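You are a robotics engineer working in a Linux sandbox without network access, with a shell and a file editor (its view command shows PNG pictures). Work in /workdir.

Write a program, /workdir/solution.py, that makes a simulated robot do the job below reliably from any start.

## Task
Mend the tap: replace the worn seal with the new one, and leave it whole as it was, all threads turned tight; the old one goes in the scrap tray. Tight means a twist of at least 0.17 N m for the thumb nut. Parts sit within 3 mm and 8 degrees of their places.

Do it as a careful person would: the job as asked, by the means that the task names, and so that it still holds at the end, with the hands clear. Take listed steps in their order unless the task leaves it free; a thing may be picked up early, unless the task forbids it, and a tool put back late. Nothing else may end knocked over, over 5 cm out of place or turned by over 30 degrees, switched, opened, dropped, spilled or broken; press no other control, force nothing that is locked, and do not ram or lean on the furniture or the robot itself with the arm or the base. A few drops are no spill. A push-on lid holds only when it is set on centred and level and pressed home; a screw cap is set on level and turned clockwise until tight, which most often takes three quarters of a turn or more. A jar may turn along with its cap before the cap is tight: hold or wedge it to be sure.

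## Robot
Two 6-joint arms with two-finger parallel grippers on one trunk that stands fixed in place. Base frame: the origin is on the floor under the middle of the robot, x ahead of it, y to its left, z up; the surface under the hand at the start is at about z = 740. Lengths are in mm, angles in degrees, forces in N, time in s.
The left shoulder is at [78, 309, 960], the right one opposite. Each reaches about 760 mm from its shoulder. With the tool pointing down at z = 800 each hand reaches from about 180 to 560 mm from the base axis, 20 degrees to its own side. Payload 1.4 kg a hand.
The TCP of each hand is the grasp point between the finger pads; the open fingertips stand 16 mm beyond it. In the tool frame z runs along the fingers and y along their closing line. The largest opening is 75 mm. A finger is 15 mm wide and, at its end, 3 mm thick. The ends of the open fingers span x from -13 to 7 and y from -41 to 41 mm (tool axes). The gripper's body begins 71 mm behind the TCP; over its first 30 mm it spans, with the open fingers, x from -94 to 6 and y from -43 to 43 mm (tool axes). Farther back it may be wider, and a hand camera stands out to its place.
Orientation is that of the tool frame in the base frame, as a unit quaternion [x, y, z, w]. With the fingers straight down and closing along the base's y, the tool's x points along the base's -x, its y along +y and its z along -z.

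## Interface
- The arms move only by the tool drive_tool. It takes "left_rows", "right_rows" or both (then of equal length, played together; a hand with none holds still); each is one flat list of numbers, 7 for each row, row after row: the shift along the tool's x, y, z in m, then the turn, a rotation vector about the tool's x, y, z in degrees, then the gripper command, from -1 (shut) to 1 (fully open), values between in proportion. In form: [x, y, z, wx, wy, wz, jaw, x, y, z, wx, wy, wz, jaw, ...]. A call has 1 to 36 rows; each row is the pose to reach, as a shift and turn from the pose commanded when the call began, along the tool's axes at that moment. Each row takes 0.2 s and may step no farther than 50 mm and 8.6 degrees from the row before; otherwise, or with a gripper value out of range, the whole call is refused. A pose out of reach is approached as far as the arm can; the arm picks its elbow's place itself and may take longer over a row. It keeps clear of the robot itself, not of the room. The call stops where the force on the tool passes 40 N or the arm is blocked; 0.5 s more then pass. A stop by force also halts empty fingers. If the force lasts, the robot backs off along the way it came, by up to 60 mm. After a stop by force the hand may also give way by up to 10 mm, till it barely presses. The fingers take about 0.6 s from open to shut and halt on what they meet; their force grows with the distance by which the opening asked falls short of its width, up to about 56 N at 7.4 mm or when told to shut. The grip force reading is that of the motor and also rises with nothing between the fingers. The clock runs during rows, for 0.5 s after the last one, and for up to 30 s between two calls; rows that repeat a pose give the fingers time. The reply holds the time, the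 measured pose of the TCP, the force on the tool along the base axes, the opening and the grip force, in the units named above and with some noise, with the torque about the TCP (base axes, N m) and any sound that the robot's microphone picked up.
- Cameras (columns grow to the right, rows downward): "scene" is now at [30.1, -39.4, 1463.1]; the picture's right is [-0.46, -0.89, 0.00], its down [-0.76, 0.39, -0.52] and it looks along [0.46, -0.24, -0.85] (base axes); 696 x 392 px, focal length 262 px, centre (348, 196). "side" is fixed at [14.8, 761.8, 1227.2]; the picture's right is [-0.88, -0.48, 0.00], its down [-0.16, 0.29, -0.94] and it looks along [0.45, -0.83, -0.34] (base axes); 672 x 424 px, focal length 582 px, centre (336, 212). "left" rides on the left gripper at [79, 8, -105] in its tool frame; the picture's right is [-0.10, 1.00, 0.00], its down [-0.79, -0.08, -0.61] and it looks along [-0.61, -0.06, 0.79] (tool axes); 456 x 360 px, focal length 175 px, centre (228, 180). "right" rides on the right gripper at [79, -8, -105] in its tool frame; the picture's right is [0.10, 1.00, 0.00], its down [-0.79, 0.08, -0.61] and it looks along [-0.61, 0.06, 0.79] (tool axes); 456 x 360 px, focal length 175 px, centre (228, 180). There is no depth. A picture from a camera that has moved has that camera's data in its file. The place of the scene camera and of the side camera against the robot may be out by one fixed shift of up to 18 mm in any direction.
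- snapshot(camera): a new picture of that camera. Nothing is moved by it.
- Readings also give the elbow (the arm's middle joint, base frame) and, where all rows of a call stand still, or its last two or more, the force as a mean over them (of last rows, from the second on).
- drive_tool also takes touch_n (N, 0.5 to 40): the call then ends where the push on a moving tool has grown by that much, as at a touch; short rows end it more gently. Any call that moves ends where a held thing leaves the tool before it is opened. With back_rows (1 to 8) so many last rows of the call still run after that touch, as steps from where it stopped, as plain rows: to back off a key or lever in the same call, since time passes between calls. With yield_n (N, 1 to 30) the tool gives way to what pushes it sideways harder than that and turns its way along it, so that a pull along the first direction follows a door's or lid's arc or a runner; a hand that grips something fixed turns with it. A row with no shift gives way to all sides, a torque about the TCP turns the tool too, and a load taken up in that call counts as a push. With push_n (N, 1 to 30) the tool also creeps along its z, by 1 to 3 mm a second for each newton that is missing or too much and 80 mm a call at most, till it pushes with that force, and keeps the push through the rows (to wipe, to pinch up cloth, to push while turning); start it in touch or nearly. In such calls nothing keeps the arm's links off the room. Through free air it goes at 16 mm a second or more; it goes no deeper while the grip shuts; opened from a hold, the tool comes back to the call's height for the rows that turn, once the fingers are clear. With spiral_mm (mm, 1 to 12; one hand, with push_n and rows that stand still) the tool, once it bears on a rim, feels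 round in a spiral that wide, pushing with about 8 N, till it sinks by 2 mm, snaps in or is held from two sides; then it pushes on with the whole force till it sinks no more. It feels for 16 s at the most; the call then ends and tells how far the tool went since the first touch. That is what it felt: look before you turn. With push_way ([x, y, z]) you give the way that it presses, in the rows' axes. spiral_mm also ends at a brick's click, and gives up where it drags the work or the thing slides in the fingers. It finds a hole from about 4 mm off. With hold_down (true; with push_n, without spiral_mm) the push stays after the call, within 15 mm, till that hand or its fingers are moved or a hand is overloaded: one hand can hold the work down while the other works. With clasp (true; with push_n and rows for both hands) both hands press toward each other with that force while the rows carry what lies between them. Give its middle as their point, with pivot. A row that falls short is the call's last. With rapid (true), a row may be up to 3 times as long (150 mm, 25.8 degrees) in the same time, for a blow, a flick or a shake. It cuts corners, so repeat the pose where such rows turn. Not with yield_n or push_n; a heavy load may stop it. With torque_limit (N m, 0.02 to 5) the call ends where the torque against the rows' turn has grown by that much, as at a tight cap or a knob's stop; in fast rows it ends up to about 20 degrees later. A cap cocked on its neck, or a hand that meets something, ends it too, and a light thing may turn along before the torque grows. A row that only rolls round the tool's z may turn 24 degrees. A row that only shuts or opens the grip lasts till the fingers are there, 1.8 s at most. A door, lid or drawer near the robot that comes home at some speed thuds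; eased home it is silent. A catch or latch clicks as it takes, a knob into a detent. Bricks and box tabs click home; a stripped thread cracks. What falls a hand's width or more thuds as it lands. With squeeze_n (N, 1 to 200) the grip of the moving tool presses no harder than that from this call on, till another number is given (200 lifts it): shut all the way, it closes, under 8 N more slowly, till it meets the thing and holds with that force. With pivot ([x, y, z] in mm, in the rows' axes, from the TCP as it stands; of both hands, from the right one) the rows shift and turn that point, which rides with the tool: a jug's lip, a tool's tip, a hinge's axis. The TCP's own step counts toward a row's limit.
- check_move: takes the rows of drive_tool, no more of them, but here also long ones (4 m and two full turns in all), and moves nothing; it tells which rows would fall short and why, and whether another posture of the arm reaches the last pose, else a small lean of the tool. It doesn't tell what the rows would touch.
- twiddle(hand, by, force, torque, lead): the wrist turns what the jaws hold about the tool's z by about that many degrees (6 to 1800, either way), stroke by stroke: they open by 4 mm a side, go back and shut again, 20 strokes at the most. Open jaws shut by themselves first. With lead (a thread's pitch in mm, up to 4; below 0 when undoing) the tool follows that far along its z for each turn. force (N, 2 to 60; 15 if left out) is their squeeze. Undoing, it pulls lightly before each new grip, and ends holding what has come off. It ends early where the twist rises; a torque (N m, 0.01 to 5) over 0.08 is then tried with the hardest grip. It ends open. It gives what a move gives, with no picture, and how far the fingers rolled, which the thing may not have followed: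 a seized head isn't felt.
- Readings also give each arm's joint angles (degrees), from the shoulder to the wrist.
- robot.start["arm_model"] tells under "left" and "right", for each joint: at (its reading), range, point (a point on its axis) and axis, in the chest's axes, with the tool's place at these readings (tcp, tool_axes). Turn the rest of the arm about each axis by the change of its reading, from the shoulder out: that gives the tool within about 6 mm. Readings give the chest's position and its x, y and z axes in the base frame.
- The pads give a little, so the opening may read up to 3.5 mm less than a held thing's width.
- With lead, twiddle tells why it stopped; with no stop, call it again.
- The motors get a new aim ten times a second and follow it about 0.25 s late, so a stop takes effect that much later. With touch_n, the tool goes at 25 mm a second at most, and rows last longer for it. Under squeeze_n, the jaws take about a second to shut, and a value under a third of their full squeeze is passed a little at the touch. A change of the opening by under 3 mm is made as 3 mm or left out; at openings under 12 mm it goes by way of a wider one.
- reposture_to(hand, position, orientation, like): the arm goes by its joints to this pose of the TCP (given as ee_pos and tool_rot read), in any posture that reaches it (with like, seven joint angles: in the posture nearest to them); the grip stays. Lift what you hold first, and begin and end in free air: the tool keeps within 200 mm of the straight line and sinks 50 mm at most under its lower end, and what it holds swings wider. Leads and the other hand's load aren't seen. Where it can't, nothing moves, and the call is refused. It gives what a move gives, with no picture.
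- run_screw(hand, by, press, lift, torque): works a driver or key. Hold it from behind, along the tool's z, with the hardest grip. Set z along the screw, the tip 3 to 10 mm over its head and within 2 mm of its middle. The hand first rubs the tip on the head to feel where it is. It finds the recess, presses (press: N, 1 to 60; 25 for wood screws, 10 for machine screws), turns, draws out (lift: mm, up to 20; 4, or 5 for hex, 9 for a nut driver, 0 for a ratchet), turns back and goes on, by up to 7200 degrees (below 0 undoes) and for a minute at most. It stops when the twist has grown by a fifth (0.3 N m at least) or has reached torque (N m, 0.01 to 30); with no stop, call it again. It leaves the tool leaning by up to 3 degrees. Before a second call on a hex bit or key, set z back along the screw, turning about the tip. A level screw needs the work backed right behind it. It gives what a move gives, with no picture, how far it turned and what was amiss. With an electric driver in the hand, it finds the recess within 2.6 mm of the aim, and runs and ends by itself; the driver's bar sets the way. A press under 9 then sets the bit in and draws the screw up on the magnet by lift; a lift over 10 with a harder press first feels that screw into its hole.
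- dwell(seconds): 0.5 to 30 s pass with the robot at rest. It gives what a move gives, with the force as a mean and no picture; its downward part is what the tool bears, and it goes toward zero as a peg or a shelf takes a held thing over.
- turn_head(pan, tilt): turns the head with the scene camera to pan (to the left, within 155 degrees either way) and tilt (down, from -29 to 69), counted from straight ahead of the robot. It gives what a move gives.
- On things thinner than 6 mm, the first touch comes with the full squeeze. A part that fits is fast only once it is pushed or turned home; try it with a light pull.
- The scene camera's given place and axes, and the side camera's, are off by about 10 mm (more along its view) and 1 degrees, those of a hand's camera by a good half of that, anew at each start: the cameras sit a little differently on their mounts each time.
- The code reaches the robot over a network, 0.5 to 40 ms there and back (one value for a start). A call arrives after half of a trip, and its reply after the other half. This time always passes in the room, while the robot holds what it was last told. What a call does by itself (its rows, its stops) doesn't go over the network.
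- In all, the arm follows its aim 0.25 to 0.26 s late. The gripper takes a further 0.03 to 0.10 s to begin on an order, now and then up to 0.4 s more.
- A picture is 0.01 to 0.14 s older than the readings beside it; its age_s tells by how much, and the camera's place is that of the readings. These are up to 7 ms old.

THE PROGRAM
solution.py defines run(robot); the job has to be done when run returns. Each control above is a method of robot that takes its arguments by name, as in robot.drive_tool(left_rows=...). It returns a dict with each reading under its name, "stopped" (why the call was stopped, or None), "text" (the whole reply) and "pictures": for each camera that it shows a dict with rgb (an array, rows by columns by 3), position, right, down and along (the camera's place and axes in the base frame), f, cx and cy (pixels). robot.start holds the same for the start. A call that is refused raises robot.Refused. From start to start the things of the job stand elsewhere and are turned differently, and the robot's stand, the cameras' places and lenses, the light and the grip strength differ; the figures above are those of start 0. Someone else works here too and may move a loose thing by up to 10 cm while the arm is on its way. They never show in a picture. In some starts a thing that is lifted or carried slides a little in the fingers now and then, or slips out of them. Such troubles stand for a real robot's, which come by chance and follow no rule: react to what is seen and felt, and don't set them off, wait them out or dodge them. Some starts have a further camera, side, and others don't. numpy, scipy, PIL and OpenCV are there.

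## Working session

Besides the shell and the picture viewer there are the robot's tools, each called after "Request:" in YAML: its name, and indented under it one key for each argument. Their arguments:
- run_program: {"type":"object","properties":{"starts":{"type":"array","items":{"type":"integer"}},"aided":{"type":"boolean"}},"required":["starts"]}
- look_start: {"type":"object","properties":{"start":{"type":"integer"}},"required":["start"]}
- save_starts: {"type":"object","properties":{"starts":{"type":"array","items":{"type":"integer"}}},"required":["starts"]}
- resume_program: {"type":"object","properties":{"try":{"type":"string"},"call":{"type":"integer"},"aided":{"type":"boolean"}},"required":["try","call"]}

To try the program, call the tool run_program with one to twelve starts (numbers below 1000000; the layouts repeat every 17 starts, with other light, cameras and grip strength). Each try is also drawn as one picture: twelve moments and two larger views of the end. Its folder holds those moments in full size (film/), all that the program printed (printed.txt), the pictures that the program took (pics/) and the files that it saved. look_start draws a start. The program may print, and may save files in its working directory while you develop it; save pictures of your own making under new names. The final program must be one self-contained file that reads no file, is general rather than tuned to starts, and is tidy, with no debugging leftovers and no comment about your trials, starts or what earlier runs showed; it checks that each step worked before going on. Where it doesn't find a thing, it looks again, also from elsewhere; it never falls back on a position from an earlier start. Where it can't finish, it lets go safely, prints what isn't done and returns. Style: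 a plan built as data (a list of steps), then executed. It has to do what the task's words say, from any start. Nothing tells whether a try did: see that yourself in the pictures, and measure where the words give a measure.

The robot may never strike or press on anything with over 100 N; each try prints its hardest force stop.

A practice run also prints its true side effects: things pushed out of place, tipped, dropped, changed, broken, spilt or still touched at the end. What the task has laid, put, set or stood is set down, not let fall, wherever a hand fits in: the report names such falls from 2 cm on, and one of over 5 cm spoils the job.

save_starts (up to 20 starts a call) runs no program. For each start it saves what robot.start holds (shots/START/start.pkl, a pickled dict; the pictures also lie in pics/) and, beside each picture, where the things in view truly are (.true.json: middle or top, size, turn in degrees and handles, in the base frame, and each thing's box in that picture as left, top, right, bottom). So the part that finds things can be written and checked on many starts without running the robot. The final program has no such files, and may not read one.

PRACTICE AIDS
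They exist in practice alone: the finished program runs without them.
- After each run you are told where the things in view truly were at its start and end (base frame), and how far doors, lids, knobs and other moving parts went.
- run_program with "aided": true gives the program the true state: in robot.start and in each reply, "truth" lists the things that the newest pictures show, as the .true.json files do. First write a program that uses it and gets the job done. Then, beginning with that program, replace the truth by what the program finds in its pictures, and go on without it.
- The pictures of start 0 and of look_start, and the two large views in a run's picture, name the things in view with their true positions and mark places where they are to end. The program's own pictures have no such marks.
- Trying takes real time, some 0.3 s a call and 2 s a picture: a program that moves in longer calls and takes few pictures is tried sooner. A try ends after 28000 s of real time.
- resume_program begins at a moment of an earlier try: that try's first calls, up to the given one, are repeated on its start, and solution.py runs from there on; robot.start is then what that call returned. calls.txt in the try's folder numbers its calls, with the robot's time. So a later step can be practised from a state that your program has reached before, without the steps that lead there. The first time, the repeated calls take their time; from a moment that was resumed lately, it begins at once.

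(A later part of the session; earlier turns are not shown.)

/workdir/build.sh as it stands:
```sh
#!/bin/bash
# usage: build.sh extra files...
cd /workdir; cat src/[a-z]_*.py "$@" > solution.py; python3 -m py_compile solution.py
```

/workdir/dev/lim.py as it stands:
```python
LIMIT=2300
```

```bash
cd /workdir && cat dev/hooks.py dev/drop.py dev/ed.py dev/sum.sh; cat dev/t10.py dev/t15.py; ls dev
```

```text
# ======== dev hooks
import pickle, time, base64, traceback
np.set_printoptions(suppress=True, linewidth=220, precision=2)
LOG, RAW = [], []
class Spy:
    def __init__(s, robot): s.r = robot; s.start = robot.start; s.Refused = robot.Refused; s.last = robot.start; s.truth = robot.start.get('truth'); s.n = 0; s.time = robot.start.get('time', 0)
    def __getattr__(s, name):
        f = getattr(s.r, name)
        def call(**kw):
            r = f(**kw); s.n += 1
            if name != 'snapshot': s.last = r; s.time = r.get('time', s.time)
            if 'truth' in r: s.truth = r['truth']
            if r.get('stopped'): print('   STOPPED', s.n, r['stopped'])
            for l in r['text'].split('\n'):
                if name != 'snapshot' and not l.startswith(('time', 'left', 'right', 'chest', 'head', 'stop')): print('   TEXT', s.n, l)
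            return r
        return call
def say(rig, *a): print(f'[{rig.robot.n} {rig.robot.time:.0f}s]', *a)
TRUE = {'left nut': 'thumb nut', 'right nut': 'thumb nut', 'flange': 'nozzle flange', 'body': 'valve body', 'stand': 'tap stand', 'tray': 'scrap tray'}
def true_of(rig, part, T):
    c = [t for t in rig.robot.truth or [] if t['name'] == TRUE.get(part.name, part.name)]
    b = [t for t in (rig.robot.truth or []) + (rig.robot.start.get('truth') or []) if t['name'] == 'green parts board']
    if not c or not b or T is None: return ''
    mid = {'body': (-5.5, -16, 17), 'flange': (0, 0, 29), 'stand': (0, 0, 52), 'tray': (0, 0, 14)}.get(part.name, (0, 0, 8 if 'nut' in part.name else 6))
    d = min(((np.array(t['centre']) - b[0]['centre'] - (0, 0, 6) - apply(T, mid), t) for t in c), key=lambda x: norm(x[0]))
    return f"true-est {d[0].round(1)} yaw {d[1]['yaw'] + 90:.0f} tilt {d[1]['tilt']}"
def wrap(cls, name, after):
    f = getattr(cls, name)
    def g(self, *a, **k):
        pre = self.pose if isinstance(self, Arm) else a[0].pose if a and isinstance(a[0], Arm) else None
        n0 = getattr(self, 'robot', None) and self.robot.n
        r = f(self, *a, **k); after(self, r, pre, n0, *a, **k); return r
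    setattr(cls, name, g)
def keep(rig, side, pic, view, tag):
    arm = getattr(rig, side, rig.left)
    LOG.append(dict(tag=tag, n=rig.robot.n, side=side, rgb=pic.rgb, read=pic.read, focal=pic.focal, centre=pic.centre, view=view, mount=arm.mount, opening=arm.opening, q=arm.q.copy(), state=rig.state.copy(),
                    parts={k: p.pose.copy() for k, p in rig.parts.items() if p.place is not None}, truth=rig.robot.truth, hands={a.side: (a.pose, a.opening) for a in (rig.left, rig.right)}))
FITS = []
def on_look(rig, pic, pre, n0, arm):
    keep(rig, arm.side, pic, rig.view(arm), STEP[0])
    say(rig, f'look#{len(LOG) - 1}', arm.side[0], 'jump', gap(arm.pose, pre)[:3].round(1), ' '.join(FITS), 'stand', rig.state[16:].round(1)); FITS.clear()
def on_locate(rig, r, pre, n0, part, pic, view, guess, spread, *m):
    if sys._getframe(2).f_code.co_name == 'search': return
    T, score = r
    if LOG and LOG[-1]['rgb'] is pic.rgb: LOG[-1]['parts'][part.name] = T
    say(rig, '  ', part.name, T[:3, 3].round(1), rotvec(T).round(1), 'moved', gap(T, guess)[:3].round(1), 'score', round(score, 2), true_of(rig, part, T))
def on_search(rig, r, pre, n0, part, pic, view, rests=None): say(rig, 'SEARCH', sys._getframe(2).f_code.co_name, part.name, r[1] is not None and (r[1][:3, 3].round(1), 'lean', int(lean_of(r[1])), 'to', int(np.degrees(np.arctan2(r[1][1, 2], r[1][0, 2])))), round(r[0], 2), true_of(rig, part, r[1]))
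def on_settle(arm, r, pre, n0, goal, within, height, yaw=2, point=(0, 0, 0), *a, **k):
    o = pose(point); arm.robot.n > n0 and say(arm.rig, '   settle', r, arm.robot.n - n0, 'from', gap(pre @ o, goal @ o)[:3].round(1), 'to', gap(arm.pose @ o, goal @ o).round(1))
def on_move(arm, r, pre, n0, *paths, **k):
    if any(map(len, paths)) and not k.get('rapid'): T = arm.pose_at([p for p in paths if len(p)][-1][-1]); say(arm.rig, '   move', arm.side[0], T[:3, 3].round(0), 'miss', gap(arm.pose, T).round(1), 'F', arm.force, 'load', arm.load, 'q3', round(arm.q[2]))
def on_send(arm, r, pre, n0, commands, jaw=None, **o):
    if arm.robot.time > globals().get('LIMIT', 2200): raise SystemError('too long')
    RAW.append(dict(side=arm.side, n=arm.robot.n, cmds=np.array(commands), q=arm.q.copy(), way=arm.way.copy(), force=arm.force, torque=arm.torque, opening=arm.opening, trail=arm.trail.copy(), load=arm.load, pose=arm.pose))
def on_play(th, r, pre, n0, yaw, jaw, **o):
    a = th.arm; say(th.rig, '   stroke' if jaw == 0 else '   back', gap(a.pose, th.hand(yaw)).round(1), a.opening, a.robot.last[a.side + '_grip_force'], 'Tz', a.torque[2], 'z', round(th.nut.place[2, 3], 1), 'yaw', yaw)
def on_plan(rig, r, pre, n0, part, *a, **k): say(rig, 'PLAN', part.name, r and (r[0].side, 'yaw', round(yaw_of(part.pose @ r[1])), 'tilt', round(180 - lean_of(r[1])), 'goal', r[2][:3, 3], round(yaw_of(r[2])), 'hand yaw', round(yaw_of(r[2] @ r[1]))))
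import sys
STEP = ['']
wrap(Rig, 'look', on_look); wrap(Rig, 'locate', on_locate); wrap(Rig, 'search', on_search); wrap(Arm, 'settle', on_settle); wrap(Arm, 'follow', on_move); wrap(Arm, 'send', on_send); wrap(Thread, 'turn', on_play); wrap(Hands, 'plan', on_plan); wrap(Mender, 'recover', lambda rig, r, pre, n0, t, p: say(rig, 'RECOVERED', t))
wrap(Rig, 'sight', lambda rig, f, pre, n0, pic, arm, part, loose: FITS.append(f"{part.name[0] if part else 'b'}{f.score:.2f}/{f.count}"))
wrap(Hands, 'plan_righting', lambda rig, r, pre, n0, part: say(rig, 'RIGHTING', part.name, int(lean_of(part.pose)), r and (r[0].side, 'tilts', round(180 - lean_of(part.pose @ r[1])), round(180 - lean_of(r[2] @ r[1])), 'goal', r[2][:3, 3], 'lean', round(lean_of(r[2])))))
wrap(Hands, 'seek', lambda rig, r, pre, n0, part: say(rig, 'FOUND', part.name, part.pose[:3, 3], 'lean', int(lean_of(part.pose)), part.holder and part.holder.name, true_of(rig, part, part.pose)))
wrap(Arm, 'grip', lambda arm, r, pre, n0, jaw, **k: say(arm.rig, '   grip', jaw, arm.opening, arm.robot.last[arm.side + '_grip_force'], 'shift', gap(arm.pose, pre)[:3].round(1)))
wrap(Arm, 'dip', lambda arm, r, pre, n0, d: say(arm.rig, '   DIP', round(d, 1), gap(arm.pose, pre).round(1), 'F', arm.force))
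wrap(Rig, 'calibrate', lambda rig, f, pre, n0, arm, pic: (keep(rig, arm.side, pic, rig.view(arm), 'cal'), say(rig, 'mount', gap(inv(arm.mount_read) @ arm.mount, np.eye(4)), round(f, 2))))
wrap(Hands, 'overview', lambda rig, r, pre, n0, *a, **k: (keep(rig, 'scene', r[0], r[1], 'overview'), say(rig, 'overview', (r[0].read @ r[1])[:3, 3], rotvec(r[0].read @ r[1]))))
def checkpoint(rig, k):
    S = dict(k=k, state=rig.state, spread=rig.spread, n=rig.robot.n, arms={a.side: {k: v for k, v in vars(a).items() if k not in ('rig', 'robot')} for a in (rig.left, rig.right)},
             threads={p.name: {k: v for k, v in vars(t).items() if k not in ('rig', 'nut', 'arm')} for p, t in rig.threads.items()},
             parts={k: dict(place=p.place, holder=p.holder and (getattr(p.holder, 'side', None) or p.holder.name)) for k, p in rig.parts.items()}, start={k: v for k, v in rig.robot.start.items()if k != 'pictures'})
    pickle.dump(S, open(f'ck_{k}.pkl', 'wb'))
def restore(spy):
    S = pickle.loads(base64.b64decode(BLOB)); Arm0 = Arm.__init__
    def init(a, rig, side, index): vars(a).update(dict(stale=False, trusted=S['arms'][side]['trail'].copy()), **S['arms'][side]); a.rig, a.robot = rig, rig.robot
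    Arm.__init__ = init; spy.start = S['start']; rig = Mender(spy); spy.n = S['n']; rig.spread = S['spread']; rig.believe(S['state'])
    for k, d in S['parts'].items():
        if k != 'stand': rig.parts[k].place, rig.parts[k].holder = d['place'], d['holder'] and getattr(rig, d['holder'])
    for p, t in rig.threads.items(): vars(t).update({k: v for k, v in S['threads'][p.name].items() if k not in ('low', 'high')})
    return rig, S['k']
def run(robot):
    spy = Spy(robot); t0 = time.time()
    rig, first = restore(spy) if 'BLOB' in globals() else (Mender(spy), 0)
    try:
        for k, (action, name) in list(enumerate(PLAN))[first:globals().get('LAST', 99)]:
            checkpoint(rig, k); STEP[0] = f'{action} {name}'; say(rig, '=====', k, action, name, 'real', round(time.time() - t0))
            if not rig.attempt(action, name): rig.give_up(); print('Not done', action, name); break
        checkpoint(rig, k + 1)
        if 'extra' in globals(): extra(rig)
    except Exception: print(traceback.format_exc()[-700:])
    finally:
        pickle.dump(LOG, open('log.pkl', 'wb')); pickle.dump(RAW, open('raw.pkl', 'wb')); say(rig, 'END real', round(time.time() - t0)); print(' ' * 3000 + '.')

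# ======== practice: let each nut fall once on its way from the stud
DROP = []
wrap(Thread, 'undo', lambda th, r, pre, n0: DROP.append(int(np.random.default_rng(int(abs(th.arm.q.sum()) * 1000)).integers(7, 17))))
def dropping(s, **kw):
    key = next(k for k in kw if k.endswith('_rows')); rows = np.reshape(kw[key], (-1, 7))
    if not (DROP and len(rows) > 19): return Spy.__getattr__(s, 'drive_tool')(**kw)
    k = DROP.pop(); rows = rows[:k + 2].copy(); rows[k - 1:, 6] = -0.1; print('   FORCED DROP at row', k)
    Spy.__getattr__(s, 'drive_tool')(**{key: rows.ravel().tolist()})
    r = Spy.__getattr__(s, 'drive_tool')(**{key: [0.0] * 6 + [-1.0]}); r['stopped'] = 'forced drop'; return r
Spy.drive_tool = dropping
def sub(path, old, new, count=1):
    s = open(path).read()
    assert s.count(old) >= 1, (path, old)
    open(path, 'w').write(s.replace(old, new, count))
def block(path, start, end, new):
    s = open(path).read()
    a = s.index(start); b = s.index(end, a + 1) if end else len(s)
    open(path, 'w').write(s[:a] + new + s[b:])
A, B, C, D, E, F, G = ('/workdir/src/' + n + '.py' for n in ('a_geo', 'b_shapes', 'c_vision', 'd_arm', 'e_rig', 'f_hands', 'g_job'))
H = '/workdir/dev/hooks.py'
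#!/bin/bash
# sum.sh NNN : troubles, dips and times per start
for d in /workdir/runs/$1_start*; do echo "== $(basename $d) $(grep END $d/printed.txt | cut -c1-40) dips: $(awk '/=====/{if(n)printf "%d ",n; n=0} /DIP/{n++} END{if(n)printf "%d",n}' $d/printed.txt)"; grep -n -E "TEXT [0-9]+ [^s]|^(survey|unscrew|take off|scrap|mount|screw|stand clear|clearing|Not done|\w*Error|Trouble|Lost)" $d/printed.txt | cut -c1-${2:-130} | head -${3:-9}; done
from load import *
import time, json
class R:
    def __init__(s, start): s.start = start
for k in map(int, sys.argv[1:]):
    st = pickle.load(open(f'/workdir/shots/{k}/start.pkl', 'rb')); m = Mender(R(st)); tr = {}
    for f in glob.glob(f'/workdir/shots/{k}/pics/*.true.json'):
        j = json.load(open(f)); j = j['things'] if isinstance(j, dict) and 'things' in j else j
        for t in j: tr[t['name']] = t
    c = np.array(tr['green parts board']['centre']); print(k, c[:2])
    m.state[12:16] = c[0], c[1], 752, 0; m.tray.place = flat(0, -265)
    m.parts['new seal'].put(flat(*(np.array(tr['new seal']['centre']) - c)[:2]), None)
    t0 = time.time(); out = []
    for a in m.arms:
        a.q = a.joints(inv(m.board) @ m.resting(a))
        def follow(*paths, a=a, **k):
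            for p_ in paths:
                if len(p_): a.q = p_[-1]; a.top = max(getattr(a, 'top', 0), a.pose[2, 3]); a.rows = getattr(a, 'rows', 0) + len(p_)
        a.follow = follow
    def take(part, arm, hold):
        m.hover(arm, raised(part.pose @ hold, part.top + 28 - (part.pose @ hold)[2, 3]), part.kind.gape); arm.move(part.pose @ hold); q3 = arm.q[2]
        out.append(f"{part.name} {arm.side[0]} y{yaw_of(part.pose @ hold) - arm.heading(part.pose):.0f} t{180 - lean_of(hold):.0f} q{q3:.0f}"); z = part.entry + 14 if part.holder is m.stand else 24; part.holder, part.place = arm, inv(hold); arm.move(raised(arm.pose, z - part.pose[2, 3])); arm.top = arm.rows = 0; return True
    def put(part, goal, holder=None):
        arm = part.holder; hand = goal @ inv(part.place)
        m.hover(arm, raised(hand, part.entry + 14 - goal[2, 3] if holder is m.stand else 20)); rows = arm.rows; arm.move(hand)
        out[-1] += f" -> {goal[:2, 3].round().astype(int)}/{yaw_of(goal):.0f} y{wrapped(yaw_of(hand) - arm.heading(goal)):.0f} q{arm.q[2]:.0f} top {arm.top:.0f} rows {rows} {time.time() - t0:.0f}s"; part.put(goal, holder); arm.move(raised(arm.pose, part.top + 18 - arm.pose[2, 3]))
    m.take, m.set_down = take, put
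    for n in ('left nut', 'right nut'):
        p = m.parts[n]; th = m.threads[p]; th.lean(); take(p, th.arm, flat(0, 0, 0, th.high) @ th.hold); m.put_aside(p)
    for n in ('flange', 'body'): m.take_off(m.parts[n])
    p = m.parts['worn seal']; put(p, m.bring(p, lambda: dict.fromkeys(m.arms, [raised(m.tray.pose, 4)]), tilts=range(10, 31, 5)), m.tray)
    for n in ('new seal', 'body', 'flange'):
        p = m.parts[n]; homes = [p.home @ flat(0, 0, 0, yaw) for yaw in range(0, 360, p.kind.turns or 360)]
        put(p, m.bring(p, lambda: dict.fromkeys(m.arms, [m.stand.pose @ h for h in homes])), m.stand)
    for n in ('left nut', 'right nut'):
        p = m.parts[n]; th = m.threads[p]
        put(p, m.bring(p, lambda: {th.arm: [m.stand.pose @ p.home]}, tilts=[th.lean(22)], yaws=[th.high], ignore=m.parts['flange']), m.stand)
    print('   ' + '\n   '.join(out))
# t15.py : rest hypotheses on logged pictures
from load import *
import time
class R:
    def __init__(s, start): s.start = start
def rig_of(e, k):
    m = Mender(R(pickle.load(open(f"/workdir/shots/{k % 17}/start.pkl", 'rb'))))
    m.believe(e['state'].copy())
    for a in m.arms:
        T, a.opening = e['hands'][a.side]; a.q = a.joints(T)
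        if a.side == e['side']: a.q, a.mount = e['q'].copy(), e['mount']
        if a.q is None: a.q = a.joints(inv(m.board) @ m.resting(a))
    for name, p in m.parts.items():
        if name == 'stand': continue
        T = e['parts'].get(name); p.holder, p.place = None, T
        if T is not None and p.home is not None and norm((inv(m.stand.pose) @ T - p.home)[:2, 3]) < 3 and T[2, 3] > 40: p.put(T, m.stand)
    return m
def by_tip(m, part, pic, view):
    out = []
    for tip in part.kind.rests:
        s, T = m.search(part, pic, view, [tip])
        out.append(f'{norm(tip):.0f}:{s:.2f}@{apply(T, (0, 0, 8)).round(0) if s else ""}')
    return out
if __name__ == '__main__':
  for run, name, idx in (('22_44', 'right nut', [109, 111, 110]), ('20_33', 'right nut', [25, 28, 29, 30]), ('22_43', 'right nut', [128, 129]), ('22_35', 'left nut', None), ('22_46', 'right nut', None), ('22_50', 'left nut', None), ('22_41', 'left nut', None)):
    log = getlog(run)
    idx = idx or [i for i, e in enumerate(log) if e['tag'] == 'screw ' + name][:2]
    for i in idx:
        e = log[i]; m = rig_of(e, int(run[3:])); t0 = time.time(); p = m.parts[name]
        print(run, i, e['side'], 'blots', [(b.point(8)[:2].round(0), round(b.area)) for b in m.blots(topic(e), e['view'], p)], '\n    ', *by_tip(m, p, topic(e), e['view']), f'{time.time() - t0:.1f}s')
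blob.py
blob.sh
bundle.py
common.py
d1.py
d2.py
dbg.py
dims.py
drop.py
e1.py
e2.py
e3.py
e4.py
e5.py
e6.py
ed.py
exp1.py
exp2.py
exp3.py
exp4.py
exp5.py
geo.py
hooks.py
kin.py
kin2.py
lib0.py
lim.py
load.py
mont.py
moved.py
r2.py
r3.py
raw.py
replay.py
show.py
sum.sh
t1.py
t10.py
t11.py
t12.py
t13.py
t14.py
t15.py
t16.py
t17.py
t18.py
t19.py
t2.py
t20.py
t21.py
t22.py
t23.py
t24.py
t25.py
t26.py
t27.py
t28.py
t29.py
t3.py
t30.py
t31.py
t32.py
t33.py
t34.py
t35.py
t36.py
t37.py
t38.py
t39.py
t4.py
t40.py
t5.py
t6.py
t7.py
v1.pkl
x1.py
x2.py
z2.py
z3.py
zoom.py
```

```bash
cd /workdir && echo "LIMIT=1900" > dev/lim.py && ./build.sh && cat dev/load.py | head -20 && cd dev && (time python3 t10.py 0 9) 2>&1 | cut -c1-150; awk 'length>120{print FILENAME": "FNR}' ../src/*.py; python3 -m pyflakes ../solution.py 2>&1 | head
```

```text
import glob, pickle, sys, os
exec(''.join(open(f).read() for f in sorted(glob.glob('/workdir/src/[a-z]_*.py'))))
from PIL import Image
np.set_printoptions(suppress=True, linewidth=200, precision=2)
def getlog(n):
    n, _, k = str(n).partition('_')
    return pickle.load(open(glob.glob(f'/workdir/runs/{int(n):03d}_' + (f'start{k}' if k else '*') + '/log.pkl')[0], 'rb'))
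def topic(e):
    p = Picture(dict(rgb=e['rgb'], f=e['focal'], cx=e['centre'][0] + .5, cy=e['centre'][1] + .5, position=e['read'][:3, 3], right=e['read'][:3, 0], down=e['read'][:3, 1], along=e['read'][:3, 2]))
    return p
def draw(pic, es, scale=3, crop=None, label='', flip=True, gain=1.0):
    im = cv2.resize(np.clip(pic.rgb * gain, 0, 255).astype(np.uint8), None, fx=scale, fy=scale, interpolation=cv2.INTER_CUBIC)
    for e, col in zip(es, [(255, 0, 255), (0, 255, 255), (255, 255, 0), (255, 128, 0), (0, 0, 255)] * 3):
        for u in e['uv']:
            x, y = np.rint((u + .5) * scale - .5).astype(int); k = 2 if scale > 2 else 1; im[max(y, 0):y + k, max(x, 0):x + k] = col
    if crop: im = im[crop[1] * scale:crop[3] * scale, crop[0] * scale:crop[2] * scale]
    im = np.ascontiguousarray(im[::-1, ::-1] if flip else im)
    cv2.putText(im, label, (4, 14), cv2.FONT_HERSHEY_SIMPLEX, 0.5, (255, 255, 0), 1)
    return im
def grid(ims, cols, out='/workdir/pics/m.png'):
0 [472. -50.]
   left nut l y44 t28 q69 -> [-45 195]/-31 y0 q123 top 171 rows 30 0s
   right nut r y56 t28 q84 -> [ -90 -180]/-70 y0 q140 top 141 rows 24 1s
   flange r y15 t20 q74 -> [  45 -150]/-90 y-56 q81 top 166 rows 24 1s
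   body l y-50 t30 q62 -> [  0 150]/90 y26 q104 top 146 rows 25 2s
   worn seal r y30 t20 q80 -> [   0 -265]/-63 y0 q109 top 140 rows 27 2s
   new seal r y0 t20 q72 -> [0 0]/7 y30 q80 top 140 rows 28 2s
   body l y26 t30 q104 -> [0 0]/-0 y-50 q62 top 146 rows 30 3s
   flange r y-15 t20 q89 -> [0 0]/-0 y56 q65 top 166 rows 29 3s
   left nut l y0 t22 q115 -> [ 0 46]/-0 y44 q60 top 171 rows 36 3s
   right nut r y0 t22 q134 -> [  0 -46]/-0 y56 q79 top 141 rows 28 4s
9 [522. 100.]
   left nut l y26 t28 q86 -> [-90 180]/-11 y0 q130 top 171 rows 26 0s
   right nut r y45 t42 q56 -> [ -90 -180]/-51 y0 q129 top 141 rows 30 1s
   flange l y0 t20 q65 -> [-30 165]/-0 y-19 q100 top 166 rows 17 1s
   body l y-67 t20 q61 -> [-30 300]/90 y-13 q99 top 130 rows 21 2s
   worn seal l y-45 t20 q67 -> [ -90 -105]/29 y0 q86 top 140 rows 23 8s
   worn seal r y0 t20 q89 -> [   0 -265]/7 y0 q86 top 90 rows 17 8s
   new seal l y0 t20 q77 -> [0 0]/-71 y-45 q67 top 140 rows 28 9s
   body l y-13 t20 q99 -> [0 0]/-0 y-67 q61 top 136 rows 26 9s
   flange l y0 t20 q101 -> [0 0]/-0 y19 q64 top 166 rows 23 9s
   left nut l y-0 t22 q123 -> [ 0 46]/-0 y26 q76 top 171 rows 32 9s
   right nut r y0 t42 q129 -> [  0 -46]/-0 y45 q56 top 141 rows 35 10s

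real	0m14.511s
user	0m14.354s
sys	0m0.116s
python3.13: No module named pyflakes
```

```bash
cd /workdir && ./build.sh dev/hooks.py dev/lim.py && sed -i 's/|scrap|mount/|scrap|retrieve|mount/' dev/sum.sh && cp -r src src_025
```

```text
(no output)
```

Request:
run_program:
  starts: [102,103,104,105,106,107,108,109,110,111,112,113]
  aided: true

```text
start 102: the program ran to its end; ended at 1231 s after 617 calls; force stops 0; side effects: none; picture: runs/025_start102/film.png
truly, at the start (base frame, mm): new seal middle [360.0, 120.0, 758.0], turned 81.0 degrees; valve body middle [467.0, -66.0, 819.0], turned -90.0 degrees; nozzle flange middle [472.0, -50.0, 865.0], turned -90.0 degrees; thumb nut middle [472.0, -4.0, 853.0], turned -90.0 degrees; thumb nut middle [472.0, -96.0, 853.0], turned -90.0 degrees; tap scrap top [472.0, -315.0, 756.0], turned -90.0 degrees; tap stand middle [472.0, -50.0, 804.0], turned -90.0 degrees; scrap tray middle [472.0, -315.0, 766.0], turned -90.0 degrees; green parts board middle [472.0, -50.0, 746.0], turned -90.0 degrees
truly, at the end (base frame, mm): new seal middle [472.0, -50.0, 804.0], turned 102.0 degrees; valve body middle [467.0, -66.0, 819.0], turned -90.0 degrees; nozzle flange middle [473.0, -49.0, 865.0], turned -90.0 degrees; thumb nut middle [472.0, -4.0, 853.0], turned -93.0 degrees; thumb nut middle [472.0, -96.0, 853.0], turned -111.0 degrees; worn seal middle [474.0, -315.0, 762.0], turned -168.0 degrees; tap scrap top [472.0, -315.0, 756.0], turned -90.0 degrees; scrap tray middle [472.0, -315.0, 766.0], turned -90.0 degrees; blue work t-shirt middle [655.0, 518.0, 784.0], its own corners (two of the hem, then the upper outer ends) [[749.0, 527.0, 745.0], [644.0, 499.0, 742.0],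 [735.0, 647.0, 752.0], [724.0, 458.0, 741.0]], the middle of its top edge [544.0, 550.0, 745.0], 12% lying open; tap stand middle [472.0, -50.0, 804.0], turned -90.0 degrees
                                                                                                                                                                                                                                                                                                                                                                                                                                                                                                                                                                                                                                                                                                                                                                                                                                                                                                                                                                                                                                                                                                                                                                                                                                                                                                                                                                                                                                                                                                                                                                                                                                                                                                                                                                                                                                                                                                                                                                                                                                                                                                                                                                                                                                                                                                                 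                                                                                                                                                                                                                                                                                 .

start 103: the program ran to its end; ended at 1209 s after 605 calls; force stops 0; side effects: none; picture: runs/025_start103/film.png
truly, at the start (base frame, mm): new seal middle [377.0, 297.0, 758.0], turned 131.0 degrees; valve body middle [466.0, 84.0, 819.0], turned -90.0 degrees; nozzle flange middle [472.0, 100.0, 865.0], turned -90.0 degrees; thumb nut middle [472.0, 146.0, 853.0], turned -90.0 degrees; thumb nut middle [472.0, 54.0, 853.0], turned -90.0 degrees; tap scrap top [472.0, -165.0, 756.0], turned -90.0 degrees; tap stand middle [472.0, 100.0, 804.0], turned -90.0 degrees; green parts board middle [472.0, 100.0, 746.0], turned -90.0 degrees; scrap tray middle [472.0, -165.0, 766.0], turned -90.0 degrees
truly, at the end (base frame, mm): new seal middle [471.0, 101.0, 804.0], turned 60.0 degrees; valve body middle [466.0, 85.0, 819.0], turned -90.0 degrees; nozzle flange middle [471.0, 101.0, 865.0], turned -89.0 degrees; thumb nut middle [471.0, 146.0, 853.0], turned -110.0 degrees; thumb nut middle [471.0, 54.0, 853.0], turned -113.0 degrees; worn seal middle [476.0, -164.0, 762.0], turned -146.0 degrees; tap scrap top [472.0, -165.0, 756.0], turned -90.0 degrees; scrap tray middle [472.0, -165.0, 766.0], turned -90.0 degrees; tap stand middle [471.0, 100.0, 804.0], turned -90.0 degrees; green parts board middle [472.0, 100.0, 746.0], turned -90.0 degrees
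                                                                                                                                                                                                                                                                                                                                                                                                                                                                                                                                                                                                                                                                                                                                                                                                                                                                                                                                                                                                                                                                                                                                                                                                                                                                                                                                                                                                                                                                                                                                                                                                                                                                                                                                                                                                                                                                                                                                                                                                                                                                                                                                                                                                                                                                                                                                                                                                                                                                                                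                                                                                                  .

start 104: the program ran to its end; ended at 1268 s after 651 calls; force stops 0; side effects: none; picture: runs/025_start104/film.png
truly, at the start (base frame, mm): new seal middle [510.0, 184.0, 758.0], turned 136.0 degrees; valve body middle [467.0, -66.0, 819.0], turned -90.0 degrees; nozzle flange middle [472.0, -50.0, 865.0], turned -90.0 degrees; thumb nut middle [472.0, -4.0, 853.0], turned -90.0 degrees; thumb nut middle [472.0, -96.0, 853.0], turned -90.0 degrees; tap scrap top [472.0, -315.0, 756.0], turned -90.0 degrees; tap stand middle [472.0, -50.0, 804.0], turned -90.0 degrees; green parts board middle [472.0, -50.0, 746.0], turned -90.0 degrees; scrap tray middle [472.0, -315.0, 766.0], turned -90.0 degrees
truly, at the end (base frame, mm): new seal middle [472.0, -50.0, 804.0], turned 80.0 degrees; valve body middle [467.0, -66.0, 819.0], turned -90.0 degrees; nozzle flange middle [473.0, -49.0, 865.0], turned -90.0 degrees; thumb nut middle [472.0, -4.0, 853.0], turned -103.0 degrees; thumb nut middle [472.0, -96.0, 853.0], turned -107.0 degrees; worn seal middle [473.0, -316.0, 762.0], turned -168.0 degrees; tap scrap top [472.0, -315.0, 756.0], turned -90.0 degrees; scrap tray middle [472.0, -315.0, 766.0], turned -90.0 degrees; tap stand middle [472.0, -50.0, 804.0], turned -90.0 degrees; blue work t-shirt middle [655.0, 518.0, 784.0], its own corners (two of the hem, then the upper outer ends) [[749.0, 527.0, 745.0], [644.0, 499.0, 742.0], [735.0, 647.0, 752.0], [724.0, 458.0, 741.0]], the middle of its top edge [544.0, 550.0, 745.0], 12% lying open; green parts board middle [472.0, -50.0, 746.0], turned -90.0 degrees
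                                                                                                                                                                                                                                                                                                                                                                                                                                                                                                                                                                                                                                                                                                                                                                                                                                                                                                                                                                                                                                                                                                                                                                                                                                                                                                                                                                                                                                                                                                                                                                                                                                                                                                                                                                                                                                                                                                                                                                                                                                                                                                                                                                                                                                                                                                                                                                                                                                                                                                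                                                                                                  .

start 105: the program ran to its end; ended at 1177 s after 594 calls; force stops 0; side effects: none; picture: runs/025_start105/film.png
truly, at the start (base frame, mm): new seal middle [543.0, 260.0, 758.0], turned -7.0 degrees; valve body middle [466.0, 34.0, 819.0], turned -90.0 degrees; nozzle flange middle [472.0, 50.0, 865.0], turned -90.0 degrees; thumb nut middle [472.0, 96.0, 853.0], turned -90.0 degrees; thumb nut middle [472.0, 4.0, 853.0], turned -90.0 degrees; tap scrap top [472.0, -215.0, 756.0], turned -90.0 degrees; scrap tray middle [472.0, -215.0, 766.0], turned -90.0 degrees; tap stand middle [472.0, 50.0, 804.0], turned -90.0 degrees; green parts board middle [472.0, 50.0, 746.0], turned -90.0 degrees
truly, at the end (base frame, mm): new seal middle [470.0, 51.0, 804.0], turned -64.0 degrees; valve body middle [465.0, 36.0, 819.0], turned -88.0 degrees; nozzle flange middle [471.0, 51.0, 865.0], turned -88.0 degrees; thumb nut middle [469.0, 97.0, 853.0], turned -25.0 degrees; thumb nut middle [471.0, 5.0, 853.0], turned -109.0 degrees; worn seal middle [476.0, -216.0, 762.0], turned -149.0 degrees; tap scrap top [472.0, -215.0, 756.0], turned -90.0 degrees; scrap tray middle [472.0, -215.0, 766.0], turned -90.0 degrees; tap stand middle [470.0, 51.0, 804.0], turned -88.0 degrees
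                                                                                                                                                                                                                                                                                                                                                                                                                                                                                                                                                                                                                                                                                                                                                                                                                                                                                                                                                                                                                                                                                                                                                                                                                                                                                                                                                                                                                                                                                                                                                                                                                                                                                                                                                                                                                                                                                                                                                                                                                                                                                                                                                                                                                                                                                                                                                                                                                                                                                                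                                                                                                  .

start 106: the program ran to its end; ended at 1290 s after 678 calls; force stops 0; side effects: none; picture: runs/025_start106/film.png
truly, at the start (base frame, mm): new seal middle [496.0, 292.0, 758.0], turned -136.0 degrees; valve body middle [466.0, 84.0, 819.0], turned -90.0 degrees; nozzle flange middle [472.0, 100.0, 865.0], turned -90.0 degrees; thumb nut middle [472.0, 146.0, 853.0], turned -90.0 degrees; thumb nut middle [472.0, 54.0, 853.0], turned -90.0 degrees; tap scrap top [472.0, -165.0, 756.0], turned -90.0 degrees; tap stand middle [472.0, 100.0, 804.0], turned -90.0 degrees; scrap tray middle [472.0, -165.0, 766.0], turned -90.0 degrees; green parts board middle [472.0, 100.0, 746.0], turned -90.0 degrees
truly, at the end (base frame, mm): new seal middle [470.0, 101.0, 804.0], turned 123.0 degrees; valve body middle [465.0, 85.0, 819.0], turned -89.0 degrees; nozzle flange middle [470.0, 102.0, 865.0], turned -88.0 degrees; thumb nut middle [469.0, 147.0, 853.0], turned -32.0 degrees; thumb nut middle [471.0, 55.0, 853.0], turned -109.0 degrees; worn seal middle [477.0, -165.0, 762.0], turned -131.0 degrees; tap scrap top [472.0, -165.0, 756.0], turned -90.0 degrees; scrap tray middle [472.0, -165.0, 766.0], turned -90.0 degrees; tap stand middle [470.0, 101.0, 804.0], turned -89.0 degrees; green parts board middle [472.0, 100.0, 746.0], turned -90.0 degrees
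                                                                                                                                                                                                                                                                                                                                                                                                                                                                                                                                                                                                                                                                                                                                                                                                                                                                                                                                                                                                                                                                                                                                                                                                                                                                                                                                                                                                                                                                                                                                                                                                                                                                                                                                                                                                                                                                                                                                                                                                                                                                                                                                                                                                                                                                                                                                                                                                                                                                                                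                                                                                                  .

start 107: the program ran to its end; ended at 1209 s after 591 calls; force stops 0; side effects: none; picture: runs/025_start107/film.png
truly, at the start (base frame, mm): new seal middle [408.0, 346.0, 758.0], turned 13.0 degrees; valve body middle [466.0, 84.0, 819.0], turned -90.0 degrees; nozzle flange middle [472.0, 100.0, 865.0], turned -90.0 degrees; thumb nut middle [472.0, 146.0, 853.0], turned -90.0 degrees; thumb nut middle [472.0, 54.0, 853.0], turned -90.0 degrees; tap scrap top [472.0, -165.0, 756.0], turned -90.0 degrees; scrap tray middle [472.0, -165.0, 766.0], turned -90.0 degrees; tap stand middle [472.0, 100.0, 804.0], turned -90.0 degrees; green parts board middle [472.0, 100.0, 746.0], turned -90.0 degrees
truly, at the end (base frame, mm): new seal middle [471.0, 100.0, 804.0], turned -65.0 degrees; valve body middle [466.0, 84.0, 819.0], turned -90.0 degrees; nozzle flange middle [472.0, 101.0, 865.0], turned -89.0 degrees; thumb nut middle [471.0, 146.0, 853.0], turned -115.0 degrees; thumb nut middle [472.0, 54.0, 853.0], turned -116.0 degrees; worn seal middle [476.0, -166.0, 762.0], turned -132.0 degrees; tap scrap top [472.0, -165.0, 756.0], turned -90.0 degrees; scrap tray middle [472.0, -165.0, 766.0], turned -90.0 degrees; tap stand middle [471.0, 100.0, 804.0], turned -90.0 degrees; green parts board middle [472.0, 100.0, 746.0], turned -90.0 degrees
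                                                                                                                                                                                                                                                                                                                                                                                                                                                                                                                                                                                                                                                                                                                                                                                                                                                                                                                                                                                                                                                                                                                                                                                                                                                                                                                                                                                                                                                                                                                                                                                                                                                                                                                                                                                                                                                                                                                                                                                                                                                                                                                                                                                                                                                                                                                                                                                                                                                                                                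                                                                                                  .

start 108: the program ran to its end; ended at 1199 s after 615 calls; force stops 0; side effects: none; picture: runs/025_start108/film.png
truly, at the start (base frame, mm): new seal middle [407.0, 200.0, 758.0], turned -119.0 degrees; valve body middle [467.0, -66.0, 819.0], turned -90.0 degrees; nozzle flange middle [472.0, -50.0, 865.0], turned -90.0 degrees; thumb nut middle [472.0, -4.0, 853.0], turned -90.0 degrees; thumb nut middle [472.0, -96.0, 853.0], turned -90.0 degrees; tap scrap top [472.0, -315.0, 756.0], turned -90.0 degrees; tap stand middle [472.0, -50.0, 804.0], turned -90.0 degrees; green parts board middle [472.0, -50.0, 746.0], turned -90.0 degrees; scrap tray middle [472.0, -315.0, 766.0], turned -90.0 degrees
truly, at the end (base frame, mm): new seal middle [471.0, -50.0, 804.0], turned -173.0 degrees; valve body middle [466.0, -67.0, 819.0], turned -91.0 degrees; nozzle flange middle [471.0, -50.0, 865.0], turned -90.0 degrees; thumb nut middle [472.0, -4.0, 853.0], turned -32.0 degrees; thumb nut middle [471.0, -96.0, 853.0], turned -103.0 degrees; worn seal middle [471.0, -317.0, 762.0], turned -168.0 degrees; tap scrap top [472.0, -315.0, 756.0], turned -90.0 degrees; scrap tray middle [472.0, -315.0, 766.0], turned -90.0 degrees; blue work t-shirt middle [655.0, 518.0, 784.0], its own corners (two of the hem, then the upper outer ends) [[749.0, 527.0, 745.0], [644.0, 499.0, 742.0], [735.0, 647.0, 752.0], [724.0, 458.0, 741.0]], the middle of its top edge [544.0, 550.0, 745.0], 12% lying open; tap stand middle [471.0, -50.0, 804.0], turned -91.0 degrees
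                                                                                                                                                                                                                                                                                                                                                                                                                                                                                                                                                                                                                                                                                                                                                                                                                                                                                                                                                                                                                                                                                                                                                                                                                                                                                                                                                                                                                                                                                                                                                                                                                                                                                                                                                                                                                                                                                                                                                                                                                                                                                                                                                                                                                                                                                                                                                                                                                                                                                                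                                                                                                  .

start 109: the program ran to its end; ended at 1185 s after 581 calls; force stops 0; side effects: none; picture: runs/025_start109/film.png
truly, at the start (base frame, mm): new seal middle [441.0, 214.0, 758.0], turned -37.0 degrees; valve body middle [416.0, -16.0, 819.0], turned -90.0 degrees; nozzle flange middle [422.0, 0.0, 865.0], turned -90.0 degrees; thumb nut middle [422.0, 46.0, 853.0], turned -90.0 degrees; thumb nut middle [422.0, -46.0, 853.0], turned -90.0 degrees; tap scrap top [422.0, -265.0, 756.0], turned -90.0 degrees; scrap tray middle [422.0, -265.0, 766.0], turned -90.0 degrees; tap stand middle [422.0, 0.0, 804.0], turned -90.0 degrees; green parts board middle [422.0, 0.0, 746.0], turned -90.0 degrees
truly, at the end (base frame, mm): new seal middle [421.0, 1.0, 804.0], turned -50.0 degrees; valve body middle [416.0, -16.0, 819.0], turned -90.0 degrees; nozzle flange middle [422.0, 1.0, 865.0], turned -89.0 degrees; thumb nut middle [421.0, 47.0, 853.0], turned -102.0 degrees; thumb nut middle [422.0, -45.0, 853.0], turned -110.0 degrees; worn seal middle [424.0, -266.0, 762.0], turned -155.0 degrees; tap scrap top [422.0, -265.0, 756.0], turned -90.0 degrees; scrap tray middle [422.0, -265.0, 766.0], turned -90.0 degrees; blue work t-shirt middle [605.0, 568.0, 784.0], its own corners (two of the hem, then the upper outer ends) [[699.0, 577.0, 745.0], [594.0, 549.0, 742.0], [685.0, 697.0, 752.0], [674.0, 508.0, 741.0]], the middle of its top edge [494.0, 600.0, 745.0], 12% lying open; tap stand middle [421.0, 1.0, 804.0], turned -90.0 degrees
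                                                                                                                                                                                                                                                                                                                                                                                                                                                                                                                                                                                                                                                                                                                                                                                                                                                                                                                                                                                                                                                                                                                                                                                                                                                                                                                                                                                                                                                                                                                                                                                                                                                                                                                                                                                                                                                                                                                                                                                                                                                                                                                                                                                                                                                                                                                                                                                                                                                                                                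                                                                                                  .

start 110: the program ran to its end; ended at 1255 s after 653 calls; force stops 0; side effects: none; picture: runs/025_start110/film.png
truly, at the start (base frame, mm): new seal middle [418.0, 232.0, 758.0], turned 6.0 degrees; valve body middle [516.0, 34.0, 819.0], turned -90.0 degrees; nozzle flange middle [522.0, 50.0, 865.0], turned -90.0 degrees; thumb nut middle [522.0, 96.0, 853.0], turned -90.0 degrees; thumb nut middle [522.0, 4.0, 853.0], turned -90.0 degrees; tap scrap top [522.0, -215.0, 756.0], turned -90.0 degrees; tap stand middle [522.0, 50.0, 804.0], turned -90.0 degrees; green parts board middle [522.0, 50.0, 746.0], turned -90.0 degrees; scrap tray middle [522.0, -215.0, 766.0], turned -90.0 degrees
truly, at the end (base frame, mm): new seal middle [520.0, 51.0, 804.0], turned -43.0 degrees; valve body middle [514.0, 34.0, 819.0], turned -91.0 degrees; nozzle flange middle [521.0, 50.0, 865.0], turned -91.0 degrees; thumb nut middle [521.0, 97.0, 853.0], turned -31.0 degrees; thumb nut middle [519.0, 5.0, 853.0], turned -116.0 degrees; worn seal middle [522.0, -214.0, 762.0], turned -83.0 degrees; tap scrap top [522.0, -215.0, 756.0], turned -90.0 degrees; scrap tray middle [522.0, -215.0, 766.0], turned -90.0 degrees
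                                                                                                                                                                                                                                                                                                                                                                                                                                                                                                                                                                                                                                                                                                                                                                                                                                                                                                                                                                                                                                                                                                                                                                                                                                                                                                                                                                                                                                                                                                                                                                                                                                                                                                                                                                                                                                                                                                                                                                                                                                                                                                                                                                                                                                                                                                                                                                                                                                                                                                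                                                                                                  .

start 111: the program ran to its end; ended at 1233 s after 616 calls; force stops 0; side effects: none; picture: runs/025_start111/film.png
truly, at the start (base frame, mm): new seal middle [565.0, 325.0, 758.0], turned 73.0 degrees; valve body middle [516.0, 84.0, 819.0], turned -90.0 degrees; nozzle flange middle [522.0, 100.0, 865.0], turned -90.0 degrees; thumb nut middle [522.0, 146.0, 853.0], turned -90.0 degrees; thumb nut middle [522.0, 54.0, 853.0], turned -90.0 degrees; tap scrap top [522.0, -165.0, 756.0], turned -90.0 degrees; scrap tray middle [522.0, -165.0, 766.0], turned -90.0 degrees; tap stand middle [522.0, 100.0, 804.0], turned -90.0 degrees; green parts board middle [522.0, 100.0, 746.0], turned -90.0 degrees
truly, at the end (base frame, mm): new seal middle [522.0, 100.0, 804.0], turned -15.0 degrees; valve body middle [516.0, 84.0, 819.0], turned -90.0 degrees; nozzle flange middle [522.0, 101.0, 865.0], turned -89.0 degrees; thumb nut middle [521.0, 146.0, 853.0], turned -117.0 degrees; thumb nut middle [522.0, 54.0, 853.0], turned -50.0 degrees; worn seal middle [524.0, -166.0, 762.0], turned -83.0 degrees; tap scrap top [522.0, -165.0, 756.0], turned -90.0 degrees; scrap tray middle [522.0, -165.0, 766.0], turned -90.0 degrees; tap stand middle [522.0, 100.0, 804.0], turned -90.0 degrees; green parts board middle [522.0, 100.0, 746.0], turned -90.0 degrees
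                                                                                                                                                                                                                                                                                                                                                                                                                                                                                                                                                                                                                                                                                                                                                                                                                                                                                                                                                                                                                                                                                                                                                                                                                                                                                                                                                                                                                                                                                                                                                                                                                                                                                                                                                                                                                                                                                                                                                                                                                                                                                                                                                                                                                                                                                                                                                                                                                                                                                                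                                                                                                  .

start 112: the program ran to its end; ended at 1310 s after 724 calls; force stops 0; side effects: none; picture: runs/025_start112/film.png
truly, at the start (base frame, mm): new seal middle [449.0, 273.0, 758.0], turned -24.0 degrees; valve body middle [516.0, 34.0, 819.0], turned -90.0 degrees; nozzle flange middle [522.0, 50.0, 865.0], turned -90.0 degrees; thumb nut middle [522.0, 96.0, 853.0], turned -90.0 degrees; thumb nut middle [522.0, 4.0, 853.0], turned -90.0 degrees; tap scrap top [522.0, -215.0, 756.0], turned -90.0 degrees; scrap tray middle [522.0, -215.0, 766.0], turned -90.0 degrees; tap stand middle [522.0, 50.0, 804.0], turned -90.0 degrees; green parts board middle [522.0, 50.0, 746.0], turned -90.0 degrees
truly, at the end (base frame, mm): new seal middle [522.0, 50.0, 804.0], turned -94.0 degrees; valve body middle [516.0, 34.0, 819.0], turned -90.0 degrees; nozzle flange middle [522.0, 50.0, 865.0], turned -89.0 degrees; thumb nut middle [522.0, 96.0, 853.0], turned -31.0 degrees; thumb nut middle [522.0, 4.0, 853.0], turned -111.0 degrees; worn seal middle [525.0, -217.0, 762.0], turned -74.0 degrees; tap scrap top [522.0, -215.0, 756.0], turned -90.0 degrees; scrap tray middle [522.0, -215.0, 766.0], turned -90.0 degrees; tap stand middle [522.0, 50.0, 804.0], turned -90.0 degrees
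                                                                                                                                                                                                                                                                                                                                                                                                                                                                                                                                                                                                                                                                                                                                                                                                                                                                                                                                                                                                                                                                                                                                                                                                                                                                                                                                                                                                                                                                                                                                                                                                                                                                                                                                                                                                                                                                                                                                                                                                                                                                                                                                                                                                                                                                                                                                                                                                                                                                                                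                                                                                                  .

start 113: the program ran to its end; ended at 1212 s after 599 calls; force stops 0; side effects: none; picture: runs/025_start113/film.png
truly, at the start (base frame, mm): new seal middle [424.0, 202.0, 758.0], turned -169.0 degrees; valve body middle [416.0, 34.0, 819.0], turned -90.0 degrees; nozzle flange middle [422.0, 50.0, 865.0], turned -90.0 degrees; thumb nut middle [422.0, 96.0, 853.0], turned -90.0 degrees; thumb nut middle [422.0, 4.0, 853.0], turned -90.0 degrees; tap scrap top [422.0, -215.0, 756.0], turned -90.0 degrees; scrap tray middle [422.0, -215.0, 766.0], turned -90.0 degrees; tap stand middle [422.0, 50.0, 804.0], turned -90.0 degrees; green parts board middle [422.0, 50.0, 746.0], turned -90.0 degrees
truly, at the end (base frame, mm): new seal middle [421.0, 51.0, 804.0], turned 142.0 degrees; valve body middle [415.0, 35.0, 819.0], turned -90.0 degrees; nozzle flange middle [422.0, 50.0, 865.0], turned -89.0 degrees; thumb nut middle [421.0, 97.0, 853.0], turned -86.0 degrees; thumb nut middle [422.0, 5.0, 853.0], turned -111.0 degrees; worn seal middle [423.0, -214.0, 762.0], turned -151.0 degrees; tap scrap top [422.0, -215.0, 756.0], turned -90.0 degrees; scrap tray middle [422.0, -215.0, 766.0], turned -90.0 degrees; tap stand middle [421.0, 51.0, 804.0], turned -90.0 degrees; green parts board middle [422.0, 50.0, 746.0], turned -90.0 degrees; blue work t-shirt middle [605.0, 618.0, 784.0], its own corners (two of the hem, then the upper outer ends) [[699.0, 627.0, 745.0], [594.0, 599.0, 742.0], [685.0, 747.0, 752.0], [674.0, 558.0, 741.0]], the middle of its top edge [494.0, 650.0, 745.0], 12% lying open
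                                                                                                                                                                                                                                                                                                                                                                                                                                                                                                                                                                                                                                                                                                                                                                                                                                                                                                                                                                                                                                                                                                                                                                                                                                                                                                                                                                                                                                                                                                                                                                                                                                                                                                                                                                                                                                                                                                                                                                                                                                                                                                                                                                                                                                                                                                                                                                                                                                                                                                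                                                                                                  .
```

```bash
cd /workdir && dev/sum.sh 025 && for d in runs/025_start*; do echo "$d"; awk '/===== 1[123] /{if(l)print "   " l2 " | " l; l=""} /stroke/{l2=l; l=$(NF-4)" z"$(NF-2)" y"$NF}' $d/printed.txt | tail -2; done
```

```text
== 025_start102 [617 1231s] END real 2259 dips: 1 1 1 1 1 
== 025_start103 [605 1209s] END real 2403 dips: 1 1 1 1 3 
== 025_start104 [651 1268s] END real 2344 dips: 1 3 1 1 3 
239:take off the flange: the right hand was stopped: stopped in row 8 (right hand): the held thing left the tool; the commanded po
== 025_start105 [594 1177s] END real 2315 dips: 1 1 1 1 3 
== 025_start106 [678 1290s] END real 2510 dips: 1 2 1 1 7 
== 025_start107 [591 1209s] END real 2376 dips: 1 1 1 1 3 
225:take off the flange: the left hand was stopped: stopped in row 9 (left hand): the held thing left the tool; the commanded pose
== 025_start108 [615 1199s] END real 2292 dips: 1 1 1 1 1 
== 025_start109 [581 1185s] END real 2138 dips: 1 1 1 1 1 
== 025_start110 [653 1256s] END real 2483 dips: 1 2 1 1 3 
== 025_start111 [616 1233s] END real 2383 dips: 1 1 1 1 1 
== 025_start112 [724 1310s] END real 2475 dips: 1 4 3 1 3 
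== 025_start113 [599 1212s] END real 2370 dips: 1 1 1 1 1 
225:take off the flange: the left hand was stopped: stopped in row 9 (left hand): the held thing left the tool; the commanded pose
runs/025_start102
   0.33 z93.6 y-82 | 0.43 z93.6 y0.5
   0.44 z93.5 y59.5 | 0.54 z93.5 y52.0
runs/025_start103
   0.24 z93.5 y0.5 | 0.48 z93.5 y-7.0
   0.26 z93.7 y-8 | 0.51 z93.6 y74.5
runs/025_start104
   0.25 z93.5 y-82 | 0.52 z93.4 y0.5
   0.3 z93.5 y-8 | 0.48 z93.4 y74.5
runs/025_start105
   0.32 z93.4 y-7.0 | 0.51 z93.4 y-14.5
   0.39 z93.6 y59.5 | 0.54 z93.6 y52.0
runs/025_start106
   0.3 z93.8 y-82 | 0.59 z93.6 y0.5
   0.26 z93.8 y-8 | 0.5 z93.6 y74.5
runs/025_start107
   0.43 z93.4 y-7.0 | 0.52 z93.4 y-14.5
   0.37 z93.7 y-8 | 0.51 z93.6 y74.5
runs/025_start108
   0.26 z93.7 y-82 | 0.51 z93.6 y0.5
   0.39 z93.6 y67.0 | 0.48 z93.6 y59.5
runs/025_start109
   0.35 z93.6 y0.5 | 0.46 z93.6 y-7.0
   0.43 z93.5 y-8 | 0.55 z93.4 y74.5
runs/025_start110
   0.26 z93.6 y-82 | 0.46 z93.5 y0.5
   0.42 z93.6 y74.5 | 0.46 z93.6 y67.0
runs/025_start111
   0.41 z93.6 y-7.0 | 0.52 z93.6 y-14.5
   0.44 z93.9 y59.5 | 0.56 z93.9 y52.0
runs/025_start112
   0.34 z93.5 y-82 | 0.54 z93.5 y0.5
   0.23 z93.7 y59.5 | 0.51 z93.7 y52.0
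runs/025_start113
   0.32 z93.5 y-7.0 | 0.44 z93.5 y-14.5
   0.33 z93.6 y-8 | 0.54 z93.7 y74.5
```

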